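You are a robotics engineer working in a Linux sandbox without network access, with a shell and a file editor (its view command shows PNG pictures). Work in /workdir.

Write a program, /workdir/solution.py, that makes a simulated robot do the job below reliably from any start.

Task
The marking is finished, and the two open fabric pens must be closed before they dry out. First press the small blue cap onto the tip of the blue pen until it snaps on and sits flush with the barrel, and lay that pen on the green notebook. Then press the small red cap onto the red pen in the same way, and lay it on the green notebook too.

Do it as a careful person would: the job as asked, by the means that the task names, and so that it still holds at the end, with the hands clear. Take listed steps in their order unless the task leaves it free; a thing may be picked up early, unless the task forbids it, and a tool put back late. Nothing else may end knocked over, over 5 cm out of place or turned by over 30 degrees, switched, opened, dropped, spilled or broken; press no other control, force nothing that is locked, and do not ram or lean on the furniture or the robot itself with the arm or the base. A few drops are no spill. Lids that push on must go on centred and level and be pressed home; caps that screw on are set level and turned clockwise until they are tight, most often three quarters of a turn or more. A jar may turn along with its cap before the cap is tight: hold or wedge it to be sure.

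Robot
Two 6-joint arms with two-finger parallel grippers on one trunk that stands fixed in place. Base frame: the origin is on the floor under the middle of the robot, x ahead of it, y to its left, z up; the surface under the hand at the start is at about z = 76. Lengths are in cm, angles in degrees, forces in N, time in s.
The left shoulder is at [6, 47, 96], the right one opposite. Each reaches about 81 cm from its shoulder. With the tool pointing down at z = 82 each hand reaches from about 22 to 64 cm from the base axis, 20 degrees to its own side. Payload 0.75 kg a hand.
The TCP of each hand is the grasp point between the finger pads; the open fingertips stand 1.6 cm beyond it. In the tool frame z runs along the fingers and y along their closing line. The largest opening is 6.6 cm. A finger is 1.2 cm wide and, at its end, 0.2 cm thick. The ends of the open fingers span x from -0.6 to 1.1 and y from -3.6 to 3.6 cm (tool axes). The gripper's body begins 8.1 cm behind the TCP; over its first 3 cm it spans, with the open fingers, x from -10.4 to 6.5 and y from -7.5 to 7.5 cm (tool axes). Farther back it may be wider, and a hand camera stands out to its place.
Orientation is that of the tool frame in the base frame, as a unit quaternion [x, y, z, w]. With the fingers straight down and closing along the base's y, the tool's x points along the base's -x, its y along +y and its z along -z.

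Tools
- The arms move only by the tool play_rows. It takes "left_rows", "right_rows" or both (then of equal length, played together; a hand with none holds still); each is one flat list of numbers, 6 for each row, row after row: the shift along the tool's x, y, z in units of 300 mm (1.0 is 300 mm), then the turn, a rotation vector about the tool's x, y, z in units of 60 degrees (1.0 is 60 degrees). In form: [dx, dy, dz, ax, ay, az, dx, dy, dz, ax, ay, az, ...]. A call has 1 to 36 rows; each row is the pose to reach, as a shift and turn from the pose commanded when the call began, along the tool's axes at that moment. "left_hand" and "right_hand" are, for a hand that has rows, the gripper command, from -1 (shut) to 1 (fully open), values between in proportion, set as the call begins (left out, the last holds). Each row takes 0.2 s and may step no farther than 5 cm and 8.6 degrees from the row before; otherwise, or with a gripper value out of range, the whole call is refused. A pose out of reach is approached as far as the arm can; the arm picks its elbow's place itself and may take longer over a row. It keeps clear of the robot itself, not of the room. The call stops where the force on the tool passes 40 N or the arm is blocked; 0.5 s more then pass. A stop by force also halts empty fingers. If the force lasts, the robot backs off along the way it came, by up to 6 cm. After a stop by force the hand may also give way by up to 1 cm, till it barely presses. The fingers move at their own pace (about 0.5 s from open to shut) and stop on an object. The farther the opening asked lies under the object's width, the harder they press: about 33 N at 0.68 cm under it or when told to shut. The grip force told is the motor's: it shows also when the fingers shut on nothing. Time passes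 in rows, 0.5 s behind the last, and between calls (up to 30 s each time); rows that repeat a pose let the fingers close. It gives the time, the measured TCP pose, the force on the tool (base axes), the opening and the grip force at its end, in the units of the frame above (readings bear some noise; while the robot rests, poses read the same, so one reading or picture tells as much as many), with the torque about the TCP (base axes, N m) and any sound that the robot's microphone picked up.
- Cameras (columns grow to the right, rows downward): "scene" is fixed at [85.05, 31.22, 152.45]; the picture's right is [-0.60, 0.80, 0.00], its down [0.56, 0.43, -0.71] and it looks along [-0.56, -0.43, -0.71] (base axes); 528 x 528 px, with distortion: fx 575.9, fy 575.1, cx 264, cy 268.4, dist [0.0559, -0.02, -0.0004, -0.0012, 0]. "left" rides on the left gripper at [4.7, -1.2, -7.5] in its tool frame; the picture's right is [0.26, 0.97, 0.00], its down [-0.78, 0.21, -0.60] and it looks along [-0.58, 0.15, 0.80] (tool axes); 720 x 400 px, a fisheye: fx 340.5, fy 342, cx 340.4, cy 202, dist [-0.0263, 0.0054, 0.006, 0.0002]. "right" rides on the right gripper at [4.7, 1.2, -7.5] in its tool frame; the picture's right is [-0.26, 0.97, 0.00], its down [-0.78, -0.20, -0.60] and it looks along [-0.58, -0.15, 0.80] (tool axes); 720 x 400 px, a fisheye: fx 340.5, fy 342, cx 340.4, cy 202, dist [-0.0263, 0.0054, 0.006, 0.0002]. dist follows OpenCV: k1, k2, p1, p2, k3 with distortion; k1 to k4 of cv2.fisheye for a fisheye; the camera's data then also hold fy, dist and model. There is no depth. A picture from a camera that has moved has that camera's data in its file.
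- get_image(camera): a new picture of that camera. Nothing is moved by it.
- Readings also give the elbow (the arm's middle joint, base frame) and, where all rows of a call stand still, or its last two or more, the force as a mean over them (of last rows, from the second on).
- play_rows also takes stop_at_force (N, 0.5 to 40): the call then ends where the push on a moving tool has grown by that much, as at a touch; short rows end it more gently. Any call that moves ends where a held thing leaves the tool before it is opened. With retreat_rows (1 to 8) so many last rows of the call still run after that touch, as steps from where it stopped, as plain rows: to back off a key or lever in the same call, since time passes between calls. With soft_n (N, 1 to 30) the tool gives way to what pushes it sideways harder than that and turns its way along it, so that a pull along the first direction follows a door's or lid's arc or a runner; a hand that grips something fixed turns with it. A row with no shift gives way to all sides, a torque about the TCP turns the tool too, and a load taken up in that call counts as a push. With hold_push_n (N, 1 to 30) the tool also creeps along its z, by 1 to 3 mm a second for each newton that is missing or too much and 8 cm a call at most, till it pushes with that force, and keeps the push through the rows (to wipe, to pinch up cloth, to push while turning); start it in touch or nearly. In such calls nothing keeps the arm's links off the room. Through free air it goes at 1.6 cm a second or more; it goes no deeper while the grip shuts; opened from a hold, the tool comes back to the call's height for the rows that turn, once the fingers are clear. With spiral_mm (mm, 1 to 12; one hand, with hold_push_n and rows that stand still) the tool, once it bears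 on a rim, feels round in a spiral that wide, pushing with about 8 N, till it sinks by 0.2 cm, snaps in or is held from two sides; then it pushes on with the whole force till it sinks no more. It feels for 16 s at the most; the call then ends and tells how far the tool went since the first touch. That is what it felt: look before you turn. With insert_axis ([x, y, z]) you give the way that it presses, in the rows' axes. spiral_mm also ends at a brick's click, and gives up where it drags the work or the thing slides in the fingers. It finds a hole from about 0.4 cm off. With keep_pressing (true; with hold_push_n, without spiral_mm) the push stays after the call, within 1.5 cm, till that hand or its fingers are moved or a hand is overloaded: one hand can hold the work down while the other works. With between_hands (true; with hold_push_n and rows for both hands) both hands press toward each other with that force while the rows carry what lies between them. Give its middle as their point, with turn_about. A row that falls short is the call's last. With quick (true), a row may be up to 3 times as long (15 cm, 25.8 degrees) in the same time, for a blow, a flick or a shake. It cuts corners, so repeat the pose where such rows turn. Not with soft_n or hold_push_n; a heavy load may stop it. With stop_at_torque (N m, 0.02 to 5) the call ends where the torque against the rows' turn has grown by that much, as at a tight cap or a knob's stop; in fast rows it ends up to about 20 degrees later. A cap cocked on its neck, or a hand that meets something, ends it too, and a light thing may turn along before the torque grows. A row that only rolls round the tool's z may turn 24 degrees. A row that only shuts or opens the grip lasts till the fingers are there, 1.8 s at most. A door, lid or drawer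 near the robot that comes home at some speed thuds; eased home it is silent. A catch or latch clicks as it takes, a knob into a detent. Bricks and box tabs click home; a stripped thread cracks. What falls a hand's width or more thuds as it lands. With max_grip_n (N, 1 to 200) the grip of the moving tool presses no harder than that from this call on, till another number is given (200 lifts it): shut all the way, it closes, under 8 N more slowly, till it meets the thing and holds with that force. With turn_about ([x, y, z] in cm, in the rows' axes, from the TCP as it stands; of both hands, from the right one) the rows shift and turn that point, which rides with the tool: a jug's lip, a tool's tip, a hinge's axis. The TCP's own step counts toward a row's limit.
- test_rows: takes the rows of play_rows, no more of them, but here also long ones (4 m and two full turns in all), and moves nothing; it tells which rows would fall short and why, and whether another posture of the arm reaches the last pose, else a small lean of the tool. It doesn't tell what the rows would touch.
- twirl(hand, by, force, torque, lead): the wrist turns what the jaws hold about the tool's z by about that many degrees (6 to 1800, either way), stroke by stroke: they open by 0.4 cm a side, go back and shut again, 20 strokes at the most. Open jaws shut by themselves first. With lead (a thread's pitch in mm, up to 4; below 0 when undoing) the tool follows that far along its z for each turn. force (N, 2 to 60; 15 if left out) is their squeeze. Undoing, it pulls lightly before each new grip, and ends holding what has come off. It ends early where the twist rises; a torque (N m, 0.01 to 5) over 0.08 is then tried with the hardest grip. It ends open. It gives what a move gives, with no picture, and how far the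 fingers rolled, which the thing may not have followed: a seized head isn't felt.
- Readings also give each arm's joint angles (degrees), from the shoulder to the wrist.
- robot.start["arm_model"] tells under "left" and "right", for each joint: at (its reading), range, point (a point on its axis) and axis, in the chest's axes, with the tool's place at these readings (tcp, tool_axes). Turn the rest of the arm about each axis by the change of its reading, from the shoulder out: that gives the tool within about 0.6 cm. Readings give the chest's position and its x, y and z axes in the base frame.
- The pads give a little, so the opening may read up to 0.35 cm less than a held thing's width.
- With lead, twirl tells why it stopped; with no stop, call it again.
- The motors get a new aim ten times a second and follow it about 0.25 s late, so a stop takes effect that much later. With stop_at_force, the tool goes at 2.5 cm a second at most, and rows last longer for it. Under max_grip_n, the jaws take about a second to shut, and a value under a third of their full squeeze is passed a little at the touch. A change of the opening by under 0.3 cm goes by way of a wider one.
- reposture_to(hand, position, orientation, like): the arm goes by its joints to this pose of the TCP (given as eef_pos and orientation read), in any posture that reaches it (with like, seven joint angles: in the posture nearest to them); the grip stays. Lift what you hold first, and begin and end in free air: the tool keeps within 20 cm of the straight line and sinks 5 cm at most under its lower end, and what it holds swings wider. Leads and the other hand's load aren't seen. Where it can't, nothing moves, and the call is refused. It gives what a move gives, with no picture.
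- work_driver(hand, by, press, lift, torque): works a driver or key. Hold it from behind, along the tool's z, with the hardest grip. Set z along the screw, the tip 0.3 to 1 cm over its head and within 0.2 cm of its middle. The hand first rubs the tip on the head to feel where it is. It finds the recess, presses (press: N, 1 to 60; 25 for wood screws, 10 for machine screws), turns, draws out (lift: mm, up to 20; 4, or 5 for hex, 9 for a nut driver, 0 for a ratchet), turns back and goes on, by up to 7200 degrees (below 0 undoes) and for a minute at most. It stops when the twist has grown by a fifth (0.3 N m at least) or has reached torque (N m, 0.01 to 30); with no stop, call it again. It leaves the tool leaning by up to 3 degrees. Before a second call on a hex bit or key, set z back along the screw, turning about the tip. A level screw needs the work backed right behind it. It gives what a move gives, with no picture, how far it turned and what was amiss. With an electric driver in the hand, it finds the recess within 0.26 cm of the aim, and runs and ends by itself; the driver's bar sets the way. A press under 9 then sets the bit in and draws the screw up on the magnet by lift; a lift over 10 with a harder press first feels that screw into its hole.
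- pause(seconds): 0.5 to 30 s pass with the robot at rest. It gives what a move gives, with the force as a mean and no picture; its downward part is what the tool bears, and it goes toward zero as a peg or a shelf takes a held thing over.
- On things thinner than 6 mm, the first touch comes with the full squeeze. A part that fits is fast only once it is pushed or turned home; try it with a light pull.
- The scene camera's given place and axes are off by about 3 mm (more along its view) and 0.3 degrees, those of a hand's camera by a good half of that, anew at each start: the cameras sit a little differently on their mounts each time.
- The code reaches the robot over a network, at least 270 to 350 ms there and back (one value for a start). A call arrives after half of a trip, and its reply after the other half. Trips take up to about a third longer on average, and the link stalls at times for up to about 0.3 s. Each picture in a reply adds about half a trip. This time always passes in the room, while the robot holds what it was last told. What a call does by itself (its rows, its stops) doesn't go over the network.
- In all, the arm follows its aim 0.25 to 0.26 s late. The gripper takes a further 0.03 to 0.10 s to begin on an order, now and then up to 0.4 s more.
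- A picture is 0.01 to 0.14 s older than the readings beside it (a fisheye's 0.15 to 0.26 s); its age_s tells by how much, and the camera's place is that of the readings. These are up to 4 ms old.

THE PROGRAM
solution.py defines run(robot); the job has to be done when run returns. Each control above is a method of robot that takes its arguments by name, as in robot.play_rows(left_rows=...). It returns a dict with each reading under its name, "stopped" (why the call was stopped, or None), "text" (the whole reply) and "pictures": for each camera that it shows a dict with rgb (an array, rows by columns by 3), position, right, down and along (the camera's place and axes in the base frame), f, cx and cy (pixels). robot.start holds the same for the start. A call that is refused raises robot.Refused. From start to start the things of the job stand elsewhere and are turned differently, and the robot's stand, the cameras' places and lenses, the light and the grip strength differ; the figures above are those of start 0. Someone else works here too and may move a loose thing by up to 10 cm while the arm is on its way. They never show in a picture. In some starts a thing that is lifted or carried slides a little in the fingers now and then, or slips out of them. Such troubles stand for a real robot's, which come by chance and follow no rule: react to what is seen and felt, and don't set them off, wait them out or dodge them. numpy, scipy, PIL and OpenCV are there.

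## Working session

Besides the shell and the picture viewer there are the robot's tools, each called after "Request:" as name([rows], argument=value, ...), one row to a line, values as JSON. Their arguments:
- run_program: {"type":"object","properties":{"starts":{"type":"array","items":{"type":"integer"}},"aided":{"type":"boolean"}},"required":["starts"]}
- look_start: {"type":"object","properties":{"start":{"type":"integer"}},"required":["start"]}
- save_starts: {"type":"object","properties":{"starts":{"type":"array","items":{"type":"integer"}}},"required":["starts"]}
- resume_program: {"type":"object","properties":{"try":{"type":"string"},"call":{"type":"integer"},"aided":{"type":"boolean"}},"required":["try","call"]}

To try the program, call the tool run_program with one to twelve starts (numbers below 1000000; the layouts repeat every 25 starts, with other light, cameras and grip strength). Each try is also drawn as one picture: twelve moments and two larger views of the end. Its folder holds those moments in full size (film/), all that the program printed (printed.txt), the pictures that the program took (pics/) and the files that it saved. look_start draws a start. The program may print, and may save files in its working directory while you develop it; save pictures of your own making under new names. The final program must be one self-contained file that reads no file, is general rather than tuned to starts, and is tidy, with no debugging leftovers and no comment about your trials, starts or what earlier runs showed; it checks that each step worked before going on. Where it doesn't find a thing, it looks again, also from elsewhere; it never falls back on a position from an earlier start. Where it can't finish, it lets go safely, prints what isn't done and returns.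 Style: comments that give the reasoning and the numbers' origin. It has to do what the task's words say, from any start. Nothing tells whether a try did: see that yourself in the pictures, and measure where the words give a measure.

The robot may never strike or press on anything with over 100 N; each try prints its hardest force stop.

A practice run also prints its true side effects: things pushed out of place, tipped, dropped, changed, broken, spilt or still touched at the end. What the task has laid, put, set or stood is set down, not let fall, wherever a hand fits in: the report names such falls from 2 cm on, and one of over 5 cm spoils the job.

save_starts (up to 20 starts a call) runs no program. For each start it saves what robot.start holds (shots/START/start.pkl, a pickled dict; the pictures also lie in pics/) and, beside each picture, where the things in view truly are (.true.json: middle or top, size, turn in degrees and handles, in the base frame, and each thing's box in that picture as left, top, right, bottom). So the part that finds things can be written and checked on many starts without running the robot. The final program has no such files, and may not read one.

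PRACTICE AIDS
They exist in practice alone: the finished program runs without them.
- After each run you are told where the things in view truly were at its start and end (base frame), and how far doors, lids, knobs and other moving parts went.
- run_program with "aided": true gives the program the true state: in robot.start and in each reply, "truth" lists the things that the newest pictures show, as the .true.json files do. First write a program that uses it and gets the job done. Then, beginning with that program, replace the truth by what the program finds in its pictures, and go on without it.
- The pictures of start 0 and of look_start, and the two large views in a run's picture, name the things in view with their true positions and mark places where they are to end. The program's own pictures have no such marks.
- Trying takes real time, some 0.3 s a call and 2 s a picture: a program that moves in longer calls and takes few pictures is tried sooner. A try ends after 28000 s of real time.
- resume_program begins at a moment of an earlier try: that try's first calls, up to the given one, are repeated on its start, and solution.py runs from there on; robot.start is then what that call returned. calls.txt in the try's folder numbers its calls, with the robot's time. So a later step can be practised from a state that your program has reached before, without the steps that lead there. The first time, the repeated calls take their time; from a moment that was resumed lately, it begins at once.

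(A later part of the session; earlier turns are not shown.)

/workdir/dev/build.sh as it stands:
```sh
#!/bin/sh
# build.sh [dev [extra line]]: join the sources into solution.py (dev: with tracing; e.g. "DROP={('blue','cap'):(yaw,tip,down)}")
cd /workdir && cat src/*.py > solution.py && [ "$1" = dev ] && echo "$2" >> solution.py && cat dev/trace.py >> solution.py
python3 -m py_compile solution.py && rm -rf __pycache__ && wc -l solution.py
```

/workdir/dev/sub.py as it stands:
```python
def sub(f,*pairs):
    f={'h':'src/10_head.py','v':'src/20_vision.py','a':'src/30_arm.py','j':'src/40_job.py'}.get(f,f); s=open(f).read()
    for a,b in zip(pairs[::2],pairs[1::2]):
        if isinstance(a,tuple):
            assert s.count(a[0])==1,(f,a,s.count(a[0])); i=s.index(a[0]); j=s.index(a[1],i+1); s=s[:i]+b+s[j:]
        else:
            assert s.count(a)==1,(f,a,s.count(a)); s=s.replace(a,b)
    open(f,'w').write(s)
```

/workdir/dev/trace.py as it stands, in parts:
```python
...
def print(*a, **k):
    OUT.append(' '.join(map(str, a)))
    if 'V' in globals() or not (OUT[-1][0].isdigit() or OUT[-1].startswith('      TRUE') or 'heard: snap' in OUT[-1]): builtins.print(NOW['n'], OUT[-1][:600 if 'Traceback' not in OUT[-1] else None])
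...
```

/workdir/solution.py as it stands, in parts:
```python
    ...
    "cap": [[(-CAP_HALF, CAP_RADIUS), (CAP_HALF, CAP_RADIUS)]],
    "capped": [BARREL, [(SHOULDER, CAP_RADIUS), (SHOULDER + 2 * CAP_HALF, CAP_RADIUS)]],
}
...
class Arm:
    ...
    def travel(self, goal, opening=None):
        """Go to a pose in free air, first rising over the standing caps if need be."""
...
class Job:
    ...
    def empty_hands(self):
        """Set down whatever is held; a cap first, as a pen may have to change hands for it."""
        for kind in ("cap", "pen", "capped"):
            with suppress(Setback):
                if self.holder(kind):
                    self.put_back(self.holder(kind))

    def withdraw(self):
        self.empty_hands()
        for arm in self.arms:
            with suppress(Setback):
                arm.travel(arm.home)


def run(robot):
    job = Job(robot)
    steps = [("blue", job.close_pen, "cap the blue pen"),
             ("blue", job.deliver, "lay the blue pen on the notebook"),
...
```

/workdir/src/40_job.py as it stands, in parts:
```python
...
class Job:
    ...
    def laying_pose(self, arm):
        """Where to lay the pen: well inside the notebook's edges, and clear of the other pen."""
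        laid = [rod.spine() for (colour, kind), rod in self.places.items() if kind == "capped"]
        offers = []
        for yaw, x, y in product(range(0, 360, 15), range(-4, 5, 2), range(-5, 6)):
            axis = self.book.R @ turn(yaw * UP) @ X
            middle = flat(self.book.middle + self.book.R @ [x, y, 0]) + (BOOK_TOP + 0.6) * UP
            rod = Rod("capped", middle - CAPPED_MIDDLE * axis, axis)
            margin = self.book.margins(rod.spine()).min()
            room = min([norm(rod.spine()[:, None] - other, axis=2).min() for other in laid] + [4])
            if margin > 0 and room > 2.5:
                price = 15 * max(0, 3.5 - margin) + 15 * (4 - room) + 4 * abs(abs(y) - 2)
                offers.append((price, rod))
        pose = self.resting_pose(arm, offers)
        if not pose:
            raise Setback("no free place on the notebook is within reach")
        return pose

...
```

Request:
run_program(starts=[62,63,64,65,66,67,68,69,70,71,72,73])

```text
start 62: the program ran to its end; ended at 327 s after 189 calls; force stops 0; side effects: none; picture: runs/029_start62/film.png
truly, at the start (base frame, cm): blue fabric pen middle [41.3, 8.7, 76.5], turned -3.0 degrees; notebook middle [50.1, -18.0, 76.6], turned 1.0 degrees; red fabric pen middle [33.3, 8.7, 76.5], turned -3.0 degrees; pen cap middle [31.0, -12.0, 77.7], turned -90.0 degrees; pen cap middle [37.0, -12.0, 77.7], turned -90.0 degrees; pattern weight middle [59.0, 18.5, 77.5], turned -90.0 degrees; pattern weight middle [66.5, 18.7, 77.5], turned -70.0 degrees; pattern weight middle [74.0, 18.3, 77.5], turned -50.0 degrees; pocket welt piece middle [67.0, -17.0, 76.1], its own corners [[58.0, -12.0, 76.0], [58.0, -22.0, 76.0], [76.0, -22.0, 76.1], [76.0, -12.0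, 76.0]], 100% lying open
truly, at the end (base frame, cm): blue fabric pen middle [52.9, -17.8, 77.9], turned 15.0 degrees; notebook middle [50.1, -18.0, 76.6], turned 0.0 degrees; red fabric pen middle [48.8, -17.6, 77.9], turned 15.0 degrees; pen cap middle [47.2, -12.0, 77.9], turned 15.0 degrees; pen cap middle [51.4, -12.2, 77.9], turned 15.0 degrees; pattern weight middle [59.0, 18.5, 77.5], turned -90.0 degrees; pattern weight middle [66.5, 18.7, 77.5], turned -70.0 degrees; pocket welt piece middle [67.0, -17.0, 76.1], its own corners [[58.0, -12.0, 76.0], [58.0, -22.0, 76.0], [76.0, -22.0, 76.1], [76.0, -12.0, 76.0]], 100% lying open
187 Both pens are capped and lie on the notebook.

start 63: the program ran to its end; ended at 325 s after 193 calls; force stops 0; side effects: none; picture: runs/029_start63/film.png
truly, at the start (base frame, cm): blue fabric pen middle [41.3, 3.7, 76.5], turned -3.0 degrees; notebook middle [48.5, -19.1, 76.6], turned 4.0 degrees; red fabric pen middle [33.3, 3.7, 76.5], turned -3.0 degrees; pen cap middle [37.0, -17.0, 77.7], turned -90.0 degrees; pen cap middle [31.0, -17.0, 77.7], turned -90.0 degrees; pattern weight middle [59.0, 13.5, 77.5], turned -90.0 degrees; pattern weight middle [66.5, 13.7, 77.5], turned -70.0 degrees; pocket welt piece middle [67.0, -22.0, 76.1], its own corners [[58.0, -17.0, 76.0], [58.0, -27.0, 76.0], [76.0, -27.0, 76.1], [76.0, -17.0, 76.0]], 100% lying open
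truly, at the end (base frame, cm): blue fabric pen middle [51.5, -18.9, 77.9], turned 19.0 degrees; notebook middle [48.5, -19.1, 76.6], turned 4.0 degrees; red fabric pen middle [47.8, -19.1, 77.9], turned 19.0 degrees; pen cap middle [45.9, -13.6, 77.9], turned 19.0 degrees; pen cap middle [49.4, -13.5, 77.9], turned 20.0 degrees; pattern weight middle [59.0, 13.5, 77.5], turned -90.0 degrees; pocket welt piece middle [67.0, -22.0, 76.1], its own corners [[58.0, -17.0, 76.0], [58.0, -27.0, 76.0], [76.0, -27.0, 76.1], [76.0, -17.0, 76.0]], 100% lying open
191 Both pens are capped and lie on the notebook.

start 64: the program ran to its end; ended at 314 s after 190 calls; force stops 0; side effects: none; picture: runs/029_start64/film.png
truly, at the start (base frame, cm): blue fabric pen middle [41.3, 13.7, 76.5], turned -3.0 degrees; notebook middle [50.1, -14.4, 76.7], turned 94.0 degrees; red fabric pen middle [33.3, 13.7, 76.5], turned -3.0 degrees; pen cap middle [31.0, -7.0, 77.7], turned -90.0 degrees; pen cap middle [37.0, -7.0, 77.7], turned -90.0 degrees; pattern weight middle [59.0, 23.5, 77.5], turned -90.0 degrees; pattern weight middle [66.5, 23.7, 77.5], turned -70.0 degrees; pocket welt piece middle [67.0, -12.0, 76.1], its own corners [[58.0, -7.0, 76.0], [58.0, -17.0, 76.0], [76.0, -17.0, 76.1], [76.0, -7.0, 76.0]], 100% lying open
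truly, at the end (base frame, cm): blue fabric pen middle [49.7, -16.2, 77.9], turned -75.0 degrees; notebook middle [50.1, -14.4, 76.7], turned 94.0 degrees; red fabric pen middle [49.4, -12.0, 77.9], turned -75.0 degrees; pen cap middle [55.2, -14.7, 78.0], turned -75.0 degrees; pattern weight middle [59.0, 23.5, 77.5], turned -90.0 degrees; pen cap middle [55.0, -10.4, 78.0], turned -75.0 degrees; pattern weight middle [66.5, 23.7, 77.5], turned -70.0 degrees
188 Both pens are capped and lie on the notebook.

start 65: the program ran to its end; ended at 325 s after 185 calls; force stops 0; side effects: none; picture: runs/029_start65/film.png
truly, at the start (base frame, cm): blue fabric pen middle [46.3, 8.7, 76.5], turned -3.0 degrees; notebook middle [55.3, -20.8, 76.7], turned -83.0 degrees; red fabric pen middle [38.3, 8.7, 76.5], turned -3.0 degrees; pen cap middle [36.0, -12.0, 77.7], turned -90.0 degrees; pen cap middle [42.0, -12.0, 77.7], turned -90.0 degrees; pattern weight middle [64.0, 18.5, 77.5], turned -90.0 degrees; pocket welt piece middle [72.0, -17.0, 76.1], its own corners [[63.0, -12.0, 76.0], [63.0, -22.0, 76.0], [81.0, -22.0, 76.1], [81.0, -12.0, 76.0]], 100% lying open
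truly, at the end (base frame, cm): blue fabric pen middle [54.4, -23.4, 77.9], turned -64.0 degrees; notebook middle [55.3, -20.8, 76.7], turned -83.0 degrees; red fabric pen middle [53.9, -19.6, 77.9], turned -63.0 degrees; pen cap middle [59.5, -20.8, 78.0], turned -66.0 degrees; pen cap middle [59.0, -16.8, 78.0], turned -65.0 degrees; pattern weight middle [64.0, 18.5, 77.5], turned -90.0 degrees
183 Both pens are capped and lie on the notebook.

start 66: the program ran to its end; ended at 322 s after 193 calls; force stops 0; side effects: none; picture: runs/029_start66/film.png
truly, at the start (base frame, cm): blue fabric pen middle [41.3, 13.7, 76.5], turned -3.0 degrees; notebook middle [51.4, -15.4, 76.7], turned -77.0 degrees; red fabric pen middle [33.3, 13.7, 76.5], turned -3.0 degrees; pen cap middle [37.0, -7.0, 77.7], turned -90.0 degrees; pen cap middle [31.0, -7.0, 77.7], turned -90.0 degrees; pocket welt piece middle [67.0, -12.0, 76.1], its own corners [[58.0, -7.0, 76.0], [58.0, -17.0, 76.0], [76.0, -17.0, 76.1], [76.0, -7.0, 76.0]], 100% lying open; pattern weight middle [59.0, 23.5, 77.5], turned -90.0 degrees; pattern weight middle [66.5, 23.7, 77.5], turned -70.0 degrees
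truly, at the end (base frame, cm): blue fabric pen middle [52.5, -17.9, 77.9], turned -61.0 degrees; notebook middle [51.4, -15.4, 76.7], turned -77.0 degrees; red fabric pen middle [51.8, -13.8, 77.9], turned -61.0 degrees; pattern weight middle [59.0, 23.5, 77.5], turned -90.0 degrees; pen cap middle [57.5, -15.0, 78.0], turned -61.0 degrees; pen cap middle [56.8, -11.0, 78.0], turned -64.0 degrees; pattern weight middle [66.5, 23.7, 77.5], turned -70.0 degrees
191 Both pens are capped and lie on the notebook.

start 67: the program ran to its end; ended at 305 s after 183 calls; force stops 0; side effects: none; picture: runs/029_start67/film.png
truly, at the start (base frame, cm): blue fabric pen middle [41.3, 13.7, 76.5], turned -3.0 degrees; notebook middle [49.0, -18.2, 76.7], turned -90.0 degrees; red fabric pen middle [33.3, 13.7, 76.5], turned -3.0 degrees; pen cap middle [37.0, -7.0, 77.7], turned -90.0 degrees; pen cap middle [31.0, -7.0, 77.7], turned -90.0 degrees; pocket welt piece middle [67.0, -12.0, 76.1], its own corners [[58.0, -7.0, 76.0], [58.0, -17.0, 76.0], [76.0, -17.0, 76.1], [76.0, -7.0, 76.0]], 100% lying open; pattern weight middle [59.0, 23.5, 77.5], turned -90.0 degrees
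truly, at the end (base frame, cm): blue fabric pen middle [48.7, -21.1, 77.9], turned -77.0 degrees; notebook middle [49.0, -18.2, 76.7], turned -90.0 degrees; red fabric pen middle [48.7, -17.5, 77.9], turned -76.0 degrees; pen cap middle [54.3, -19.8, 78.0], turned -77.0 degrees; pen cap middle [54.4, -16.2, 78.0], turned -77.0 degrees; pattern weight middle [59.0, 23.5, 77.5], turned -90.0 degrees; pattern weight middle [66.5, 23.7, 77.5], turned -70.0 degrees
181 Both pens are capped and lie on the notebook.

start 68: the program ran to its end; ended at 322 s after 191 calls; force stops 0; side effects: none; picture: runs/029_start68/film.png
truly, at the start (base frame, cm): blue fabric pen middle [46.3, 8.7, 76.5], turned -3.0 degrees; notebook middle [60.6, -19.4, 76.7], turned -78.0 degrees; red fabric pen middle [38.3, 8.7, 76.5], turned -3.0 degrees; pen cap middle [42.0, -12.0, 77.7], turned -90.0 degrees; pen cap middle [36.0, -12.0, 77.7], turned -90.0 degrees; pattern weight middle [64.0, 18.5, 77.5], turned -90.0 degrees; pocket welt piece middle [72.0, -17.0, 76.1], its own corners [[63.0, -12.0, 76.0], [63.0, -22.0, 76.0], [81.0, -22.0, 76.1], [81.0, -12.0, 76.0]], 100% lying open
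truly, at the end (base frame, cm): blue fabric pen middle [62.0, -21.1, 77.9], turned 121.0 degrees; notebook middle [60.6, -19.4, 76.7], turned -78.0 degrees; red fabric pen middle [61.1, -17.2, 77.9], turned 117.0 degrees; pattern weight middle [64.0, 18.5, 77.5], turned -90.0 degrees; pen cap middle [67.1, -18.4, 78.0], turned -66.0 degrees; pen cap middle [66.2, -14.5, 78.0], turned -63.0 degrees
94 Trying again: the red pen is not before the left hand.
189 Both pens are capped and lie on the notebook.

start 69: the program ran to its end; ended at 307 s after 185 calls; force stops 0; side effects: none; picture: runs/029_start69/film.png
truly, at the start (base frame, cm): blue fabric pen middle [41.3, 13.7, 76.5], turned -3.0 degrees; notebook middle [51.3, -13.9, 76.7], turned 82.0 degrees; red fabric pen middle [33.3, 13.7, 76.5], turned -3.0 degrees; pen cap middle [37.0, -7.0, 77.7], turned -90.0 degrees; pen cap middle [31.0, -7.0, 77.7], turned -90.0 degrees; pocket welt piece middle [67.0, -12.0, 76.1], its own corners [[58.0, -7.0, 76.0], [58.0, -17.0, 76.0], [76.0, -17.0, 76.1], [76.0, -7.0, 76.0]], 100% lying open; pattern weight middle [59.0, 23.5, 77.5], turned -90.0 degrees; pattern weight middle [66.5, 23.7, 77.5], turned -70.0 degrees
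truly, at the end (base frame, cm): blue fabric pen middle [50.5, -10.5, 77.9], turned -115.0 degrees; notebook middle [51.3, -13.9, 76.7], turned 82.0 degrees; red fabric pen middle [49.9, -14.5, 77.9], turned -116.0 degrees; pen cap middle [55.2, -16.9, 78.0], turned -116.0 degrees; pen cap middle [55.8, -12.9, 78.0], turned -115.0 degrees; pattern weight middle [59.0, 23.5, 77.5], turned -90.0 degrees; pattern weight middle [66.5, 23.7, 77.5], turned -70.0 degrees
183 Both pens are capped and lie on the notebook.

start 70: the program ran to its end; ended at 347 s after 201 calls; force stops 0; side effects: none; picture: runs/029_start70/film.png
truly, at the start (base frame, cm): blue fabric pen middle [41.3, 13.7, 76.5], turned -3.0 degrees; notebook middle [40.5, -20.4, 76.6], turned -178.0 degrees; red fabric pen middle [33.3, 13.7, 76.5], turned -3.0 degrees; pen cap middle [31.0, -7.0, 77.7], turned -90.0 degrees; pen cap middle [37.0, -7.0, 77.7], turned -90.0 degrees; pattern weight middle [59.0, 23.5, 77.5], turned -90.0 degrees
truly, at the end (base frame, cm): blue fabric pen middle [43.3, -19.8, 77.9], turned 17.0 degrees; notebook middle [40.5, -20.4, 76.6], turned -178.0 degrees; red fabric pen middle [38.7, -20.1, 77.9], turned 17.0 degrees; pen cap middle [37.1, -14.5, 77.9], turned 14.0 degrees; pen cap middle [41.7, -14.3, 77.9], turned 16.0 degrees; pattern weight middle [59.0, 23.5, 77.5], turned -90.0 degrees; pattern weight middle [66.5, 23.7, 77.5], turned -70.0 degrees
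199 Both pens are capped and lie on the notebook.

start 71: the program ran to its end; ended at 332 s after 192 calls; force stops 0; side effects: none; picture: runs/029_start71/film.png
truly, at the start (base frame, cm): blue fabric pen middle [41.3, 8.7, 76.5], turned -3.0 degrees; notebook middle [51.4, -20.8, 76.7], turned 99.0 degrees; red fabric pen middle [33.3, 8.7, 76.5], turned -3.0 degrees; pen cap middle [31.0, -12.0, 77.7], turned -90.0 degrees; pen cap middle [37.0, -12.0, 77.7], turned -90.0 degrees; pattern weight middle [59.0, 18.5, 77.5], turned -90.0 degrees; pattern weight middle [66.5, 18.7, 77.5], turned -70.0 degrees
truly, at the end (base frame, cm): blue fabric pen middle [51.1, -22.2, 77.9], turned -69.0 degrees; notebook middle [51.4, -20.8, 76.7], turned 99.0 degrees; red fabric pen middle [50.2, -18.4, 77.9], turned -67.0 degrees; pen cap middle [56.4, -20.0, 78.0], turned -69.0 degrees; pen cap middle [55.6, -16.1, 78.0], turned -68.0 degrees; pattern weight middle [59.0, 18.5, 77.5], turned -90.0 degrees; pattern weight middle [66.5, 18.7, 77.5], turned -70.0 degrees; pocket welt piece middle [67.0, -17.0, 76.1], its own corners [[58.0, -12.0, 76.0], [58.0, -22.0, 76.0], [76.0, -22.0, 76.1], [76.0, -12.0, 76.0]], 100% lying open
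6 Trying again: the blue pen is not before the left hand.
190 Both pens are capped and lie on the notebook.

start 72: the program ran to its end; ended at 357 s after 210 calls; force stops 0; side effects: none; picture: runs/029_start72/film.png
truly, at the start (base frame, cm): blue fabric pen middle [41.3, 3.7, 76.5], turned -3.0 degrees; notebook middle [51.6, -24.2, 76.7], turned 76.0 degrees; red fabric pen middle [33.3, 3.7, 76.5], turned -3.0 degrees; pen cap middle [37.0, -17.0, 77.7], turned -90.0 degrees; pen cap middle [31.0, -17.0, 77.7], turned -90.0 degrees; pattern weight middle [59.0, 13.5, 77.5], turned -90.0 degrees; pocket welt piece middle [67.0, -22.0, 76.1], its own corners [[58.0, -17.0, 76.0], [58.0, -27.0, 76.0], [76.0, -27.0, 76.1], [76.0, -17.0, 76.0]], 100% lying open; pattern weight middle [66.5, 13.7, 77.5], turned -70.0 degrees; pattern weight middle [74.0, 13.3, 77.5], turned -50.0 degrees
truly, at the end (base frame, cm): blue fabric pen middle [52.4, -21.5, 77.9], turned -118.0 degrees; notebook middle [51.6, -24.2, 76.7], turned 76.0 degrees; red fabric pen middle [51.5, -25.2, 77.9], turned -118.0 degrees; pen cap middle [56.6, -27.8, 78.0], turned -118.0 degrees; pen cap middle [57.5, -24.2, 78.0], turned -119.0 degrees; pattern weight middle [59.0, 13.5, 77.5], turned -90.0 degrees; pocket welt piece middle [67.0, -22.0, 76.1], its own corners [[58.0, -17.0, 76.0], [58.0, -27.0, 76.0], [76.0, -27.0, 76.1], [76.0, -17.0, 76.0]], 100% lying open
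5 Trying again: the blue pen does not lie as it did.
8 Trying again: the blue pen is not where it was seen.
208 Both pens are capped and lie on the notebook.

start 73: the program ran to its end; ended at 387 s after 223 calls; force stops 0; side effects: none; picture: runs/029_start73/film.png
truly, at the start (base frame, cm): blue fabric pen middle [41.3, 18.7, 76.5], turned -3.0 degrees; notebook middle [48.0, -4.9, 76.6], turned -3.0 degrees; red fabric pen middle [33.3, 18.7, 76.5], turned -3.0 degrees; pen cap middle [31.0, -2.0, 77.7], turned -90.0 degrees; pen cap middle [37.0, -2.0, 77.7], turned -90.0 degrees; pattern weight middle [59.0, 28.5, 77.5], turned -90.0 degrees; pattern weight middle [66.5, 28.7, 77.5], turned -70.0 degrees; pocket welt piece middle [67.0, -7.0, 76.1], its own corners [[58.0, -2.0, 76.0], [58.0, -12.0, 76.0], [76.0, -12.0, 76.1], [76.0, -2.0, 76.0]], 100% lying open; pattern weight middle [74.0, 28.3, 77.5], turned -50.0 degrees
truly, at the end (base frame, cm): blue fabric pen middle [45.3, 1.8, 77.9], turned -26.0 degrees; notebook middle [47.6, 1.5, 76.6], turned -4.0 degrees; red fabric pen middle [51.8, 1.3, 77.9], turned -32.0 degrees; pen cap middle [46.9, 7.3, 77.9], turned 166.0 degrees; pattern weight middle [59.0, 28.5, 77.5], turned -90.0 degrees; pen cap middle [51.6, -4.5, 77.9], turned -179.0 degrees; pattern weight middle [66.5, 28.7, 77.5], turned -70.0 degrees
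221 Both pens are capped and lie on the notebook.
```

```bash
cd /workdir && grep -n "find_book\|laying_pose\|set_down\|lies_on\|hand_over\|overlook" runs/029_start73/trace.txt | cut -c1-200; for s in 62 63 64 65 66 67 68 69 70 71 72 73; do echo $s $(grep -c snap runs/029_start$s/trace.txt) $(grep -c paired_match runs/029_start$s/trace.txt) $(grep -c hand_over runs/029_start$s/trace.txt) $(grep '!!' runs/029_start$s/trace.txt | grep -v snap | cut -c1-100); done
```

```text
5:1 0s find_book  -> None [48.23 -5.11 76.85] [21.42 15.4 ]
42:83 144s hand_over  left [-1.70, 20] -> None 
44:84 144s laying_pose  right -> P[46.65 -7.1  78.5 ]z[-0.07  0.34 -0.94]x[ 0.18 -0.92 -0.34] 
46:89 155s find_book  -> None [48.05  1.45 76.85] [21.38 15.53]
47:89 155s laying_pose  right -> P[45.35 -0.46 78.5 ]z[ 0.11  0.33 -0.94]x[-0.31 -0.89 -0.34] 
50:98 170s set_down  right 77.75 -> None 
52:101 173s lies_on_book  right -> True 
68:139 244s hand_over  left [1.90, 0] -> None 
96:201 349s hand_over  right [-1.70, 20] -> None 
98:202 349s laying_pose  left -> P[51.3   4.41 78.62]z[ 0.11 -0.37 -0.92]x[ 0.11  0.93 -0.36] 
100:205 355s laying_pose  left -> P[51.3   4.41 78.62]z[ 0.11 -0.37 -0.92]x[ 0.11  0.93 -0.36] 
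103:214 369s set_down  left 77.75 -> None 
105:217 372s lies_on_book  left -> True 
107:221 381s lies_on_book  left -> True 
62 2 6 2
63 2 8 2
64 2 6 2
65 2 6 2
66 2 6 2
67 2 6 2
68 2 6 2
69 2 4 2
70 2 11 2
71 2 5 2
72 2 5 3
73 2 8 3
```

View /workdir/runs/029_start73/film.png

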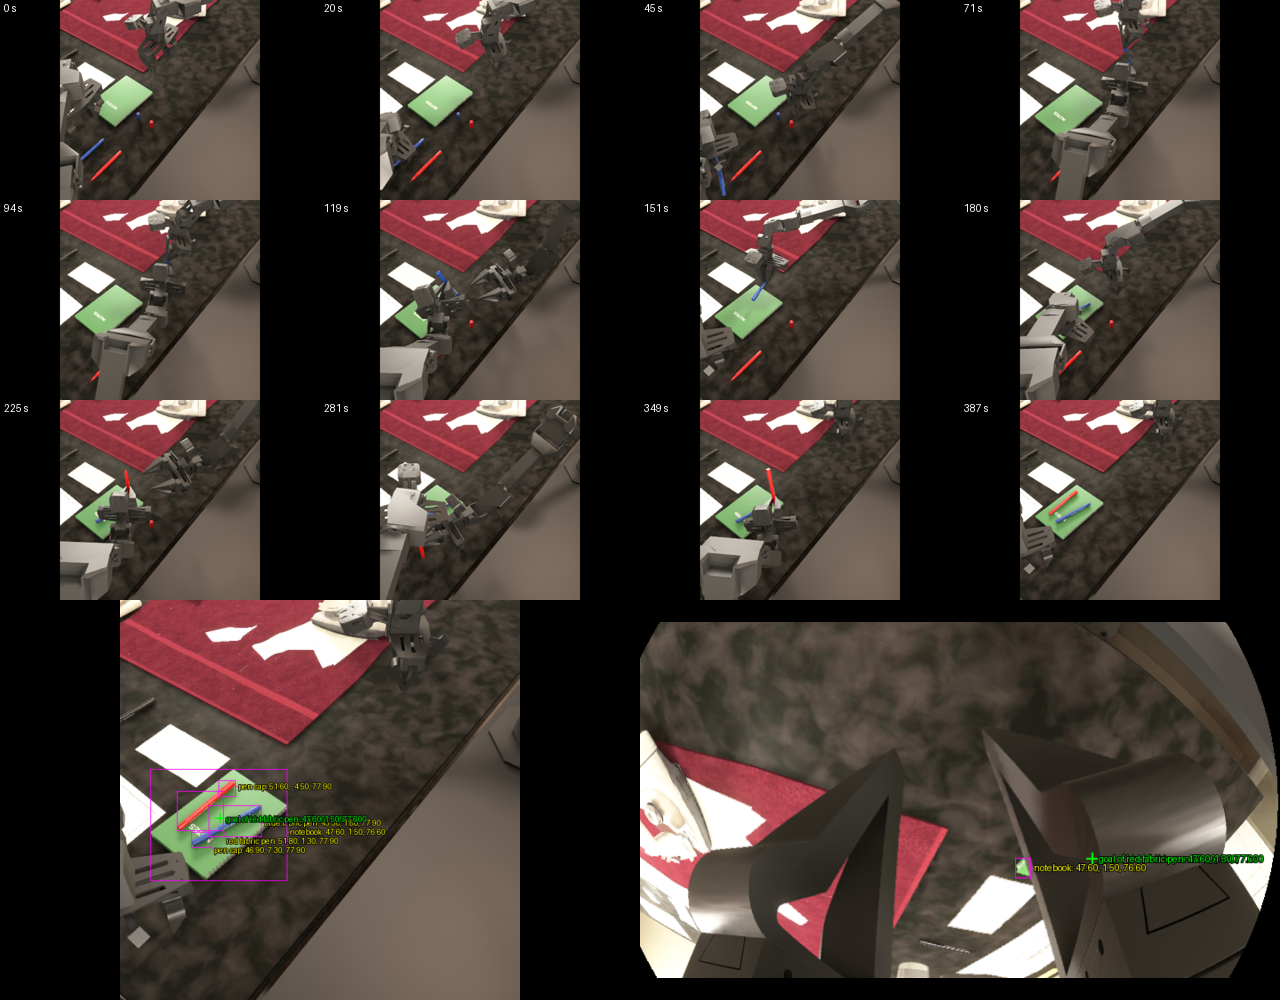

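```bash
cd /workdir && cp solution.py dev/solution_run029.py && sed -i 's/"capped"/"capped pen"/g' src/*.py && python3 - <<'EOF'
exec(open('dev/sub.py').read())
sub('j',("    def withdraw(self):","\n\ndef run"),
'''    def withdraw(self):
        """Let go of everything and take the hands clear; nothing is ever let fall."""
        for _ in range(3):
            self.empty_hands()
        for arm in self.arms:
            with suppress(Setback):
                arm.travel(arm.home)
            if arm.held:
                print(f"The {arm.side} hand has found no safe place for the {arm.held.kind}.")
''')
EOF
awk 'length>100 {print FILENAME":"FNR": "$0}' src/*.py; grep -n "capped" dev/mock.py dev/trace.py
```

```text
dev/mock.py:50:                    rep['heard']='snap'; del s.o[key]; s.o[key[0],'pen']=pen._replace(kind='capped'); s.held[h]=None; s.held[o]=(s.held[o][0],s.held[o][1]._replace(kind='capped'))
dev/mock.py:70:            d=turn(s.rng.uniform(0,360)*UP)@X*s.rng.uniform(3,10); free=[k for k,r in s.o.items() if r.middle[2]<78 and r.kind!='capped' and all(not x or x[0]!=k for x in s.held.values())]; i=s.rng.integers(len(free)+1)
dev/mock.py:73:            elif not any(r.kind=='capped' and r.middle[2]<79 for r in s.o.values()) and d[0]>0: s.book=s.book._replace(middle=s.book.middle+d); print('EVENT book',s.calls,d)
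dev/trace.py:85:        if arm.held.kind == 'capped' and DROP.pop((self.colour, 'lay'), None):
```

```bash
cd /workdir && sed -i "s/'capped'/'capped pen'/g" dev/mock.py dev/trace.py && dev/build.sh dev && ( (python3 dev/mock.py 0 3:3 | tail -12) & (python3 dev/mock.py 5 1:1 | tail -8); wait ); dev/build.sh && python3 - <<'EOF'
import ast,re,collections
s=open('/workdir/solution.py').read(); t=ast.parse(s)
used=collections.Counter()
for n in ast.walk(t):
    if isinstance(n,ast.Name) and isinstance(n.ctx,ast.Load): used[n.id]+=1
    if isinstance(n,ast.Attribute) and isinstance(n.ctx,ast.Load): used[n.attr]+=1
for n in ast.walk(t):
    names=[]
    if isinstance(n,(ast.FunctionDef,ast.ClassDef)): names=[n.name]
    if isinstance(n,(ast.Import,ast.ImportFrom)): names=[a.asname or a.name for a in n.names]
    if isinstance(n,ast.Name) and isinstance(n.ctx,ast.Store): names=[n.id]
    if isinstance(n,ast.Attribute) and isinstance(n.ctx,ast.Store): names=[n.attr]
    for x in names:
        if not used[x] and x not in('_','__init__','run'): print('unused',x,n.lineno)
for f in ast.walk(t):
    if isinstance(f,ast.FunctionDef):
        L={n.id for n in ast.walk(f) if isinstance(n,ast.Name) and isinstance(n.ctx,ast.Load)}
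        S={n.id for n in ast.walk(f) if isinstance(n,ast.Name) and isinstance(n.ctx,ast.Store)}|{a.arg for a in f.args.args}
        if S-L-{'_'}: print(f.name,S-L-{'_'})
EOF
grep -n -i "truth\|open(\|pickle\|trial\|start [0-9]\|run [0-9]\|debug" solution.py
```

```text
1456 solution.py
===== 5
Both pens are capped and lie on the notebook.
OK t 324 calls 147 pics 63 [3.2, 3.6]
===== 1:1
EVENT slide 92 left ('red', 'pen') [36.77  0.21 95.81] [0.31 0.2  0.93]
Both pens are capped and lie on the notebook.
OK t 240 calls 113 pics 50 [3.5, 2.8]
Both pens are capped and lie on the notebook.
OK t 254 calls 117 pics 51 [3.5, 3.5]
===== 3:3
EVENT drop 16 right ('blue', 'cap') [ 34.75 -13.83  76.55] [-0.91  0.41  0.  ]
Trying again: the right hand has lost what it held.
EVENT slide 32 left ('blue', 'pen') [33.85  0.26 89.32] [ 0.   -0.01  1.  ]
Trying again: the nib has not gone into the cap.
Trying again: the pen has slid in the fingers.
EVENT drop 147 left ('blue', 'pen') [28.93 -0.91 76.55] [-0.1 -1.   0. ]
Trying again: the left hand has lost what it held.
Both pens are capped and lie on the notebook.
OK t 504 calls 234 pics 82 [2.9, 3.3]
1362 solution.py
make_way {'self'}
resting_pose {'self'}
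press {'self'}
laying_pose {'colour'}
```

```bash
cd /workdir && sed -i 's/for (colour, kind), rod in self.places.items()/for (_, kind), rod in self.places.items()/' src/40_job.py && dev/build.sh && tail -32 solution.py && md5sum solution.py
```

```text
1362 solution.py
        """Set down whatever is held; a cap first, as a pen may have to change hands for it."""
        for kind in ("cap", "pen", "capped pen"):
            with suppress(Setback):
                if self.holder(kind):
                    self.put_back(self.holder(kind))

    def withdraw(self):
        """Let go of everything and take the hands clear; nothing is ever let fall."""
        for _ in range(3):
            self.empty_hands()
        for arm in self.arms:
            with suppress(Setback):
                arm.travel(arm.home)
            if arm.held:
                print(f"The {arm.side} hand has found no safe place for the {arm.held.kind}.")


def run(robot):
    job = Job(robot)
    steps = [("blue", job.close_pen, "cap the blue pen"),
             ("blue", job.deliver, "lay the blue pen on the notebook"),
             ("red", job.close_pen, "cap the red pen"),
             ("red", job.deliver, "lay the red pen on the notebook"),
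             ("blue", job.deliver, "see that the blue pen still lies there")]
    try:
        while steps:
            job.persist(*steps[0][:2])
            steps.pop(0)
        print("Both pens are capped and lie on the notebook.")
    except (Setback, LookupError) as trouble:
        print(f"Giving up: {trouble}. Not done: {'; '.join(step[2] for step in steps)}.")
    job.withdraw()
b59a6f696728d369f489998e15f1914a  solution.py
```

Request:
run_program(starts=[74,75,76,77,78,79,80,81,82,83,84,86])

```text
start 74: the program ran to its end; ended at 309 s after 193 calls; force stops 0; side effects: none; picture: runs/030_start74/film.png
truly, at the start (base frame, cm): blue fabric pen middle [46.3, 8.7, 76.5], turned -3.0 degrees; notebook middle [56.2, -22.1, 76.7], turned 86.0 degrees; red fabric pen middle [38.3, 8.7, 76.5], turned -3.0 degrees; pen cap middle [42.0, -12.0, 77.7], turned -90.0 degrees; pen cap middle [36.0, -12.0, 77.7], turned -90.0 degrees; pocket welt piece middle [72.0, -17.0, 76.1], its own corners [[63.0, -12.0, 76.0], [63.0, -22.0, 76.0], [81.0, -22.0, 76.1], [81.0, -12.0, 76.0]], 100% lying open; pattern weight middle [64.0, 18.5, 77.5], turned -90.0 degrees
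truly, at the end (base frame, cm): blue fabric pen middle [54.7, -22.8, 77.9], turned -114.0 degrees; notebook middle [55.4, -23.3, 76.7], turned 87.0 degrees; red fabric pen middle [55.1, -26.0, 77.9], turned -118.0 degrees; pen cap middle [59.9, -25.3, 78.0], turned -116.0 degrees; pen cap middle [60.3, -28.6, 78.0], turned -119.0 degrees; pattern weight middle [64.0, 18.5, 77.5], turned -90.0 degrees
Both pens are capped and lie on the notebook.

start 75: the program ran to its end; ended at 316 s after 188 calls; force stops 0; side effects: none; picture: runs/030_start75/film.png
truly, at the start (base frame, cm): blue fabric pen middle [41.3, 13.7, 76.5], turned -3.0 degrees; notebook middle [51.8, -14.4, 76.7], turned 76.0 degrees; red fabric pen middle [33.3, 13.7, 76.5], turned -3.0 degrees; pen cap middle [31.0, -7.0, 77.7], turned -90.0 degrees; pen cap middle [37.0, -7.0, 77.7], turned -90.0 degrees; pattern weight middle [59.0, 23.5, 77.5], turned -90.0 degrees; pocket welt piece middle [67.0, -12.0, 76.1], its own corners [[58.0, -7.0, 76.0], [58.0, -16.9, 76.0], [75.9, -17.1, 76.1], [76.0, -7.1, 76.0]], 100% lying open; pattern weight middle [66.5, 23.7, 77.5], turned -70.0 degrees
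truly, at the end (base frame, cm): blue fabric pen middle [51.7, -16.0, 77.9], turned -124.0 degrees; notebook middle [51.8, -14.4, 76.7], turned 76.0 degrees; red fabric pen middle [53.0, -10.5, 77.9], turned -110.0 degrees; pen cap middle [56.5, -19.2, 78.0], turned -124.0 degrees; pattern weight middle [59.0, 23.5, 77.5], turned -90.0 degrees; pen cap middle [58.5, -12.4, 78.0], turned -110.0 degrees; pattern weight middle [66.5, 23.7, 77.5], turned -70.0 degrees
Both pens are capped and lie on the notebook.

start 76: the program ran to its end; ended at 323 s after 194 calls; force stops 0; side effects: none; picture: runs/030_start76/film.png
truly, at the start (base frame, cm): blue fabric pen middle [41.3, 18.7, 76.5], turned -3.0 degrees; notebook middle [48.3, -4.6, 76.6], turned 173.0 degrees; red fabric pen middle [33.3, 18.7, 76.5], turned -3.0 degrees; pen cap middle [37.0, -2.0, 77.7], turned -90.0 degrees; pen cap middle [31.0, -2.0, 77.7], turned -90.0 degrees; pattern weight middle [59.0, 28.5, 77.5], turned -90.0 degrees; pattern weight middle [66.5, 28.7, 77.5], turned -70.0 degrees; pattern weight middle [74.0, 28.3, 77.5], turned -50.0 degrees; pocket welt piece middle [67.0, -7.0, 76.1], its own corners [[58.0, -2.0, 76.0], [58.0, -12.0, 76.0], [76.0, -12.0, 76.1], [76.0, -2.0, 76.0]], 100% lying open
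truly, at the end (base frame, cm): blue fabric pen middle [46.5, -4.4, 77.9], turned 8.0 degrees; notebook middle [48.3, -4.6, 76.6], turned 173.0 degrees; red fabric pen middle [51.4, -5.1, 77.9], turned -7.0 degrees; pattern weight middle [59.0, 28.5, 77.5], turned -90.0 degrees; pen cap middle [45.7, 1.3, 77.9], turned 8.0 degrees; pen cap middle [52.1, 0.7, 78.0], turned -8.0 degrees; pattern weight middle [66.5, 28.7, 77.5], turned -70.0 degrees
Both pens are capped and lie on the notebook.

start 77: the program ran to its end; ended at 315 s after 188 calls; force stops 0; side effects: none; picture: runs/030_start77/film.png
truly, at the start (base frame, cm): blue fabric pen middle [41.3, 13.7, 76.5], turned -3.0 degrees; notebook middle [52.5, -16.3, 76.7], turned 87.0 degrees; red fabric pen middle [33.3, 13.7, 76.5], turned -3.0 degrees; pen cap middle [31.0, -7.0, 77.7], turned -90.0 degrees; pen cap middle [37.0, -7.0, 77.7], turned -90.0 degrees; pattern weight middle [59.0, 23.5, 77.5], turned -90.0 degrees; pattern weight middle [66.5, 23.7, 77.5], turned -70.0 degrees
truly, at the end (base frame, cm): blue fabric pen middle [52.8, -13.2, 77.9], turned -108.0 degrees; notebook middle [52.5, -16.3, 76.7], turned 87.0 degrees; red fabric pen middle [52.5, -17.5, 77.9], turned -109.0 degrees; pen cap middle [58.0, -19.3, 78.0], turned -109.0 degrees; pattern weight middle [59.0, 23.5, 77.5], turned -90.0 degrees; pen cap middle [58.3, -14.9, 78.0], turned -108.0 degrees; pattern weight middle [66.5, 23.7, 77.5], turned -70.0 degrees
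Both pens are capped and lie on the notebook.

start 78: the program ran to its end; ended at 379 s after 221 calls; force stops 0; side effects: none; picture: runs/030_start78/film.png
truly, at the start (base frame, cm): blue fabric pen middle [41.3, 8.7, 76.5], turned -3.0 degrees; notebook middle [53.4, -20.6, 76.7], turned -74.0 degrees; red fabric pen middle [33.3, 8.7, 76.5], turned -3.0 degrees; pen cap middle [37.0, -12.0, 77.7], turned -90.0 degrees; pen cap middle [31.0, -12.0, 77.7], turned -90.0 degrees; pocket welt piece middle [67.0, -17.0, 76.1], its own corners [[58.0, -12.0, 76.0], [58.0, -22.0, 76.0], [76.0, -22.0, 76.1], [76.0, -12.0, 76.0]], 100% lying open; pattern weight middle [59.0, 18.5, 77.5], turned -90.0 degrees
truly, at the end (base frame, cm): blue fabric pen middle [52.7, -22.1, 77.9], turned -54.0 degrees; notebook middle [53.3, -20.6, 76.7], turned -74.0 degrees; red fabric pen middle [51.5, -17.9, 77.9], turned -54.0 degrees; pen cap middle [57.3, -18.6, 78.0], turned -56.0 degrees; pen cap middle [56.2, -14.5, 78.0], turned -57.0 degrees; pattern weight middle [59.0, 18.5, 77.5], turned -90.0 degrees; pattern weight middle [66.5, 18.7, 77.5], turned -70.0 degrees; pocket welt piece middle [67.0, -17.0, 76.1], its own corners [[58.0, -12.0, 76.0], [58.0, -22.0, 76.0], [76.0, -22.0, 76.1], [76.0, -12.0, 76.0]], 100% lying open
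Both pens are capped and lie on the notebook.

start 79: the program ran to its end; ended at 479 s after 277 calls; force stops 0; side effects: none; picture: runs/030_start79/film.png
truly, at the start (base frame, cm): blue fabric pen middle [41.3, 13.7, 76.5], turned -3.0 degrees; notebook middle [47.4, -10.8, 76.6], turned -180.0 degrees; red fabric pen middle [33.3, 13.7, 76.5], turned -3.0 degrees; pen cap middle [31.0, -7.0, 77.7], turned -90.0 degrees; pen cap middle [37.0, -7.0, 77.7], turned -90.0 degrees; pattern weight middle [59.0, 23.5, 77.5], turned -90.0 degrees; pocket welt piece middle [67.0, -12.0, 76.1], its own corners [[58.0, -7.0, 76.0], [58.0, -17.0, 76.0], [76.0, -17.0, 76.1], [76.0, -7.0, 76.0]], 100% lying open; pattern weight middle [66.5, 23.7, 77.5], turned -70.0 degrees
truly, at the end (base frame, cm): blue fabric pen middle [47.2, -12.2, 77.9], turned 15.0 degrees; notebook middle [47.4, -10.8, 76.6], turned -180.0 degrees; red fabric pen middle [51.2, -11.7, 77.9], turned 15.0 degrees; pen cap middle [45.6, -6.6, 77.9], turned 14.0 degrees; pen cap middle [49.6, -6.1, 78.0], turned -125.0 degrees; pattern weight middle [66.5, 23.7, 77.5], turned -70.0 degrees
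Trying again: the pen has slid in the fingers.
Both pens are capped and lie on the notebook.

start 80: the program ran to its end; ended at 455 s after 259 calls; force stops 0; side effects: none; picture: runs/030_start80/film.png
truly, at the start (base frame, cm): blue fabric pen middle [74.2, -40.7, 76.5], turned -48.0 degrees; notebook middle [63.6, -68.2, 76.7], turned -128.0 degrees; red fabric pen middle [68.6, -35.0, 76.5], turned -48.0 degrees; pen cap middle [52.3, -48.1, 77.7], turned -135.0 degrees; pen cap middle [56.6, -52.3, 77.7], turned -135.0 degrees
truly, at the end (base frame, cm): blue fabric pen middle [62.3, -69.7, 77.9], turned -142.0 degrees; notebook middle [63.6, -68.2, 76.7], turned -128.0 degrees; red fabric pen middle [64.4, -66.2, 77.9], turned -142.0 degrees
Both pens are capped and lie on the notebook.

start 81: the program ran to its end; ended at 313 s after 187 calls; force stops 0; side effects: none; picture: runs/030_start81/film.png
truly, at the start (base frame, cm): blue fabric pen middle [41.3, 8.7, 76.5], turned -3.0 degrees; notebook middle [53.5, -19.6, 76.7], turned -101.0 degrees; red fabric pen middle [33.3, 8.7, 76.5], turned -3.0 degrees; pen cap middle [37.0, -12.0, 77.7], turned -90.0 degrees; pen cap middle [31.0, -12.0, 77.7], turned -90.0 degrees; pattern weight middle [59.0, 18.5, 77.5], turned -90.0 degrees; pocket welt piece middle [67.0, -17.0, 76.1], its own corners [[58.0, -12.0, 76.0], [58.0, -22.0, 76.0], [76.0, -22.0, 76.1], [76.0, -12.0, 76.0]], 100% lying open; pattern weight middle [66.5, 18.7, 77.5], turned -70.0 degrees
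truly, at the end (base frame, cm): blue fabric pen middle [53.1, -17.8, 77.9], turned -120.0 degrees; notebook middle [53.5, -19.6, 76.7], turned -101.0 degrees; red fabric pen middle [54.2, -22.1, 77.9], turned -118.0 degrees; pen cap middle [58.2, -20.6, 78.0], turned -120.0 degrees; pen cap middle [59.4, -24.8, 78.0], turned -118.0 degrees; pattern weight middle [59.0, 18.5, 77.5], turned -90.0 degrees; pattern weight middle [66.5, 18.7, 77.5], turned -70.0 degrees; pocket welt piece middle [67.0, -17.0, 76.1], its own corners [[58.0, -12.0, 76.0], [58.0, -22.0, 76.0], [76.0, -22.0, 76.1], [76.0, -12.0, 76.0]], 100% lying open
Both pens are capped and lie on the notebook.

start 82: the program ran to its end; ended at 515 s after 331 calls; force stops 0; side effects: none; picture: runs/030_start82/film.png
truly, at the start (base frame, cm): blue fabric pen middle [41.3, 13.7, 76.5], turned -3.0 degrees; notebook middle [49.0, -4.9, 76.6], turned 180.0 degrees; red fabric pen middle [33.3, 13.7, 76.5], turned -3.0 degrees; pen cap middle [31.0, -7.0, 77.7], turned -90.0 degrees; pen cap middle [37.0, -7.0, 77.7], turned -90.0 degrees; pattern weight middle [59.0, 23.5, 77.5], turned -90.0 degrees; pattern weight middle [66.5, 23.7, 77.5], turned -70.0 degrees
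truly, at the end (base frame, cm): blue fabric pen middle [50.8, -6.8, 77.9], turned -14.0 degrees; notebook middle [48.7, -4.9, 76.6], turned 179.0 degrees; red fabric pen middle [46.5, -6.5, 77.9], turned -13.0 degrees; pattern weight middle [59.0, 23.5, 77.5], turned -90.0 degrees; pen cap middle [47.8, -0.9, 77.9], turned -14.0 degrees; pen cap middle [52.1, -1.2, 77.9], turned -14.0 degrees; pattern weight middle [66.5, 23.7, 77.5], turned -70.0 degrees
Trying again: the red pen does not lie on the notebook.
Trying again: the blue pen does not lie on the notebook.
Both pens are capped and lie on the notebook.

start 83: the program ran to its end; ended at 479 s after 280 calls; force stops 0; side effects: none; picture: runs/030_start83/film.png
truly, at the start (base frame, cm): blue fabric pen middle [41.3, 13.7, 76.5], turned -3.0 degrees; notebook middle [50.0, -15.3, 76.7], turned -92.0 degrees; red fabric pen middle [33.3, 13.7, 76.5], turned -3.0 degrees; pen cap middle [37.0, -7.0, 77.7], turned -90.0 degrees; pen cap middle [31.0, -7.0, 77.7], turned -90.0 degrees; pattern weight middle [59.0, 23.5, 77.5], turned -90.0 degrees; pocket welt piece middle [67.0, -12.0, 76.1], its own corners [[58.0, -7.0, 76.0], [58.0, -17.0, 76.0], [76.0, -17.0, 76.1], [76.0, -7.0, 76.0]], 100% lying open
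truly, at the end (base frame, cm): blue fabric pen middle [49.2, -14.4, 77.9], turned -112.0 degrees; notebook middle [49.9, -15.4, 76.7], turned -92.0 degrees; red fabric pen middle [49.1, -18.5, 77.9], turned -112.0 degrees; pen cap middle [54.5, -20.6, 78.0], turned -112.0 degrees; pen cap middle [54.6, -16.5, 78.0], turned -112.0 degrees; pattern weight middle [59.0, 23.5, 77.5], turned -90.0 degrees; pattern weight middle [66.5, 23.7, 77.5], turned -70.0 degrees
Trying again: the red pen does not lie as it did.
Trying again: the pen has slid in the fingers.
Both pens are capped and lie on the notebook.

start 84: the program ran to its end; ended at 304 s after 185 calls; force stops 0; side effects: none; picture: runs/030_start84/film.png
truly, at the start (base frame, cm): blue fabric pen middle [41.3, 13.7, 76.5], turned -3.0 degrees; notebook middle [48.0, -17.6, 76.7], turned -95.0 degrees; red fabric pen middle [33.3, 13.7, 76.5], turned -3.0 degrees; pen cap middle [37.0, -7.0, 77.7], turned -90.0 degrees; pen cap middle [31.0, -7.0, 77.7], turned -90.0 degrees; pattern weight middle [59.0, 23.5, 77.5], turned -90.0 degrees; pocket welt piece middle [67.0, -12.0, 76.1], its own corners [[58.0, -7.0, 76.0], [58.0, -17.0, 76.0], [76.0, -17.0, 76.1], [76.0, -7.0, 76.0]], 100% lying open; pattern weight middle [66.5, 23.7, 77.5], turned -70.0 degrees; pattern weight middle [74.0, 23.3, 77.5], turned -50.0 degrees
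truly, at the end (base frame, cm): blue fabric pen middle [47.9, -16.1, 77.9], turned -113.0 degrees; notebook middle [48.0, -17.6, 76.7], turned -95.0 degrees; red fabric pen middle [47.4, -19.9, 77.9], turned -114.0 degrees; pen cap middle [52.7, -22.2, 78.0], turned -115.0 degrees; pen cap middle [53.2, -18.4, 78.0], turned -113.0 degrees; pattern weight middle [59.0, 23.5, 77.5], turned -90.0 degrees; pattern weight middle [66.5, 23.7, 77.5], turned -70.0 degrees
Both pens are capped and lie on the notebook.

start 86: the program ran to its end; ended at 342 s after 198 calls; force stops 0; side effects: none; picture: runs/030_start86/film.png
truly, at the start (base frame, cm): blue fabric pen middle [46.3, 18.7, 76.5], turned -3.0 degrees; notebook middle [43.8, -18.8, 76.6], turned 21.0 degrees; red fabric pen middle [38.3, 18.7, 76.5], turned -3.0 degrees; pen cap middle [36.0, -2.0, 77.7], turned -90.0 degrees; pen cap middle [42.0, -2.0, 77.7], turned -90.0 degrees; pattern weight middle [64.0, 28.5, 77.5], turned -90.0 degrees; pocket welt piece middle [72.0, -7.0, 76.1], its own corners [[63.0, -2.0, 76.0], [63.0, -12.0, 76.0], [81.0, -12.0, 76.1], [81.0, -2.0, 76.0]], 100% lying open; pattern weight middle [71.5, 28.7, 77.5], turned -70.0 degrees
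truly, at the end (base frame, cm): blue fabric pen middle [47.0, -18.2, 77.9], turned 39.0 degrees; notebook middle [43.8, -18.8, 76.6], turned 21.0 degrees; red fabric pen middle [43.4, -19.5, 77.9], turned 39.0 degrees; pen cap middle [39.7, -15.1, 78.0], turned 39.0 degrees; pen cap middle [43.3, -13.7, 77.9], turned 39.0 degrees; pattern weight middle [64.0, 28.5, 77.5], turned -90.0 degrees
Both pens are capped and lie on the notebook.
```

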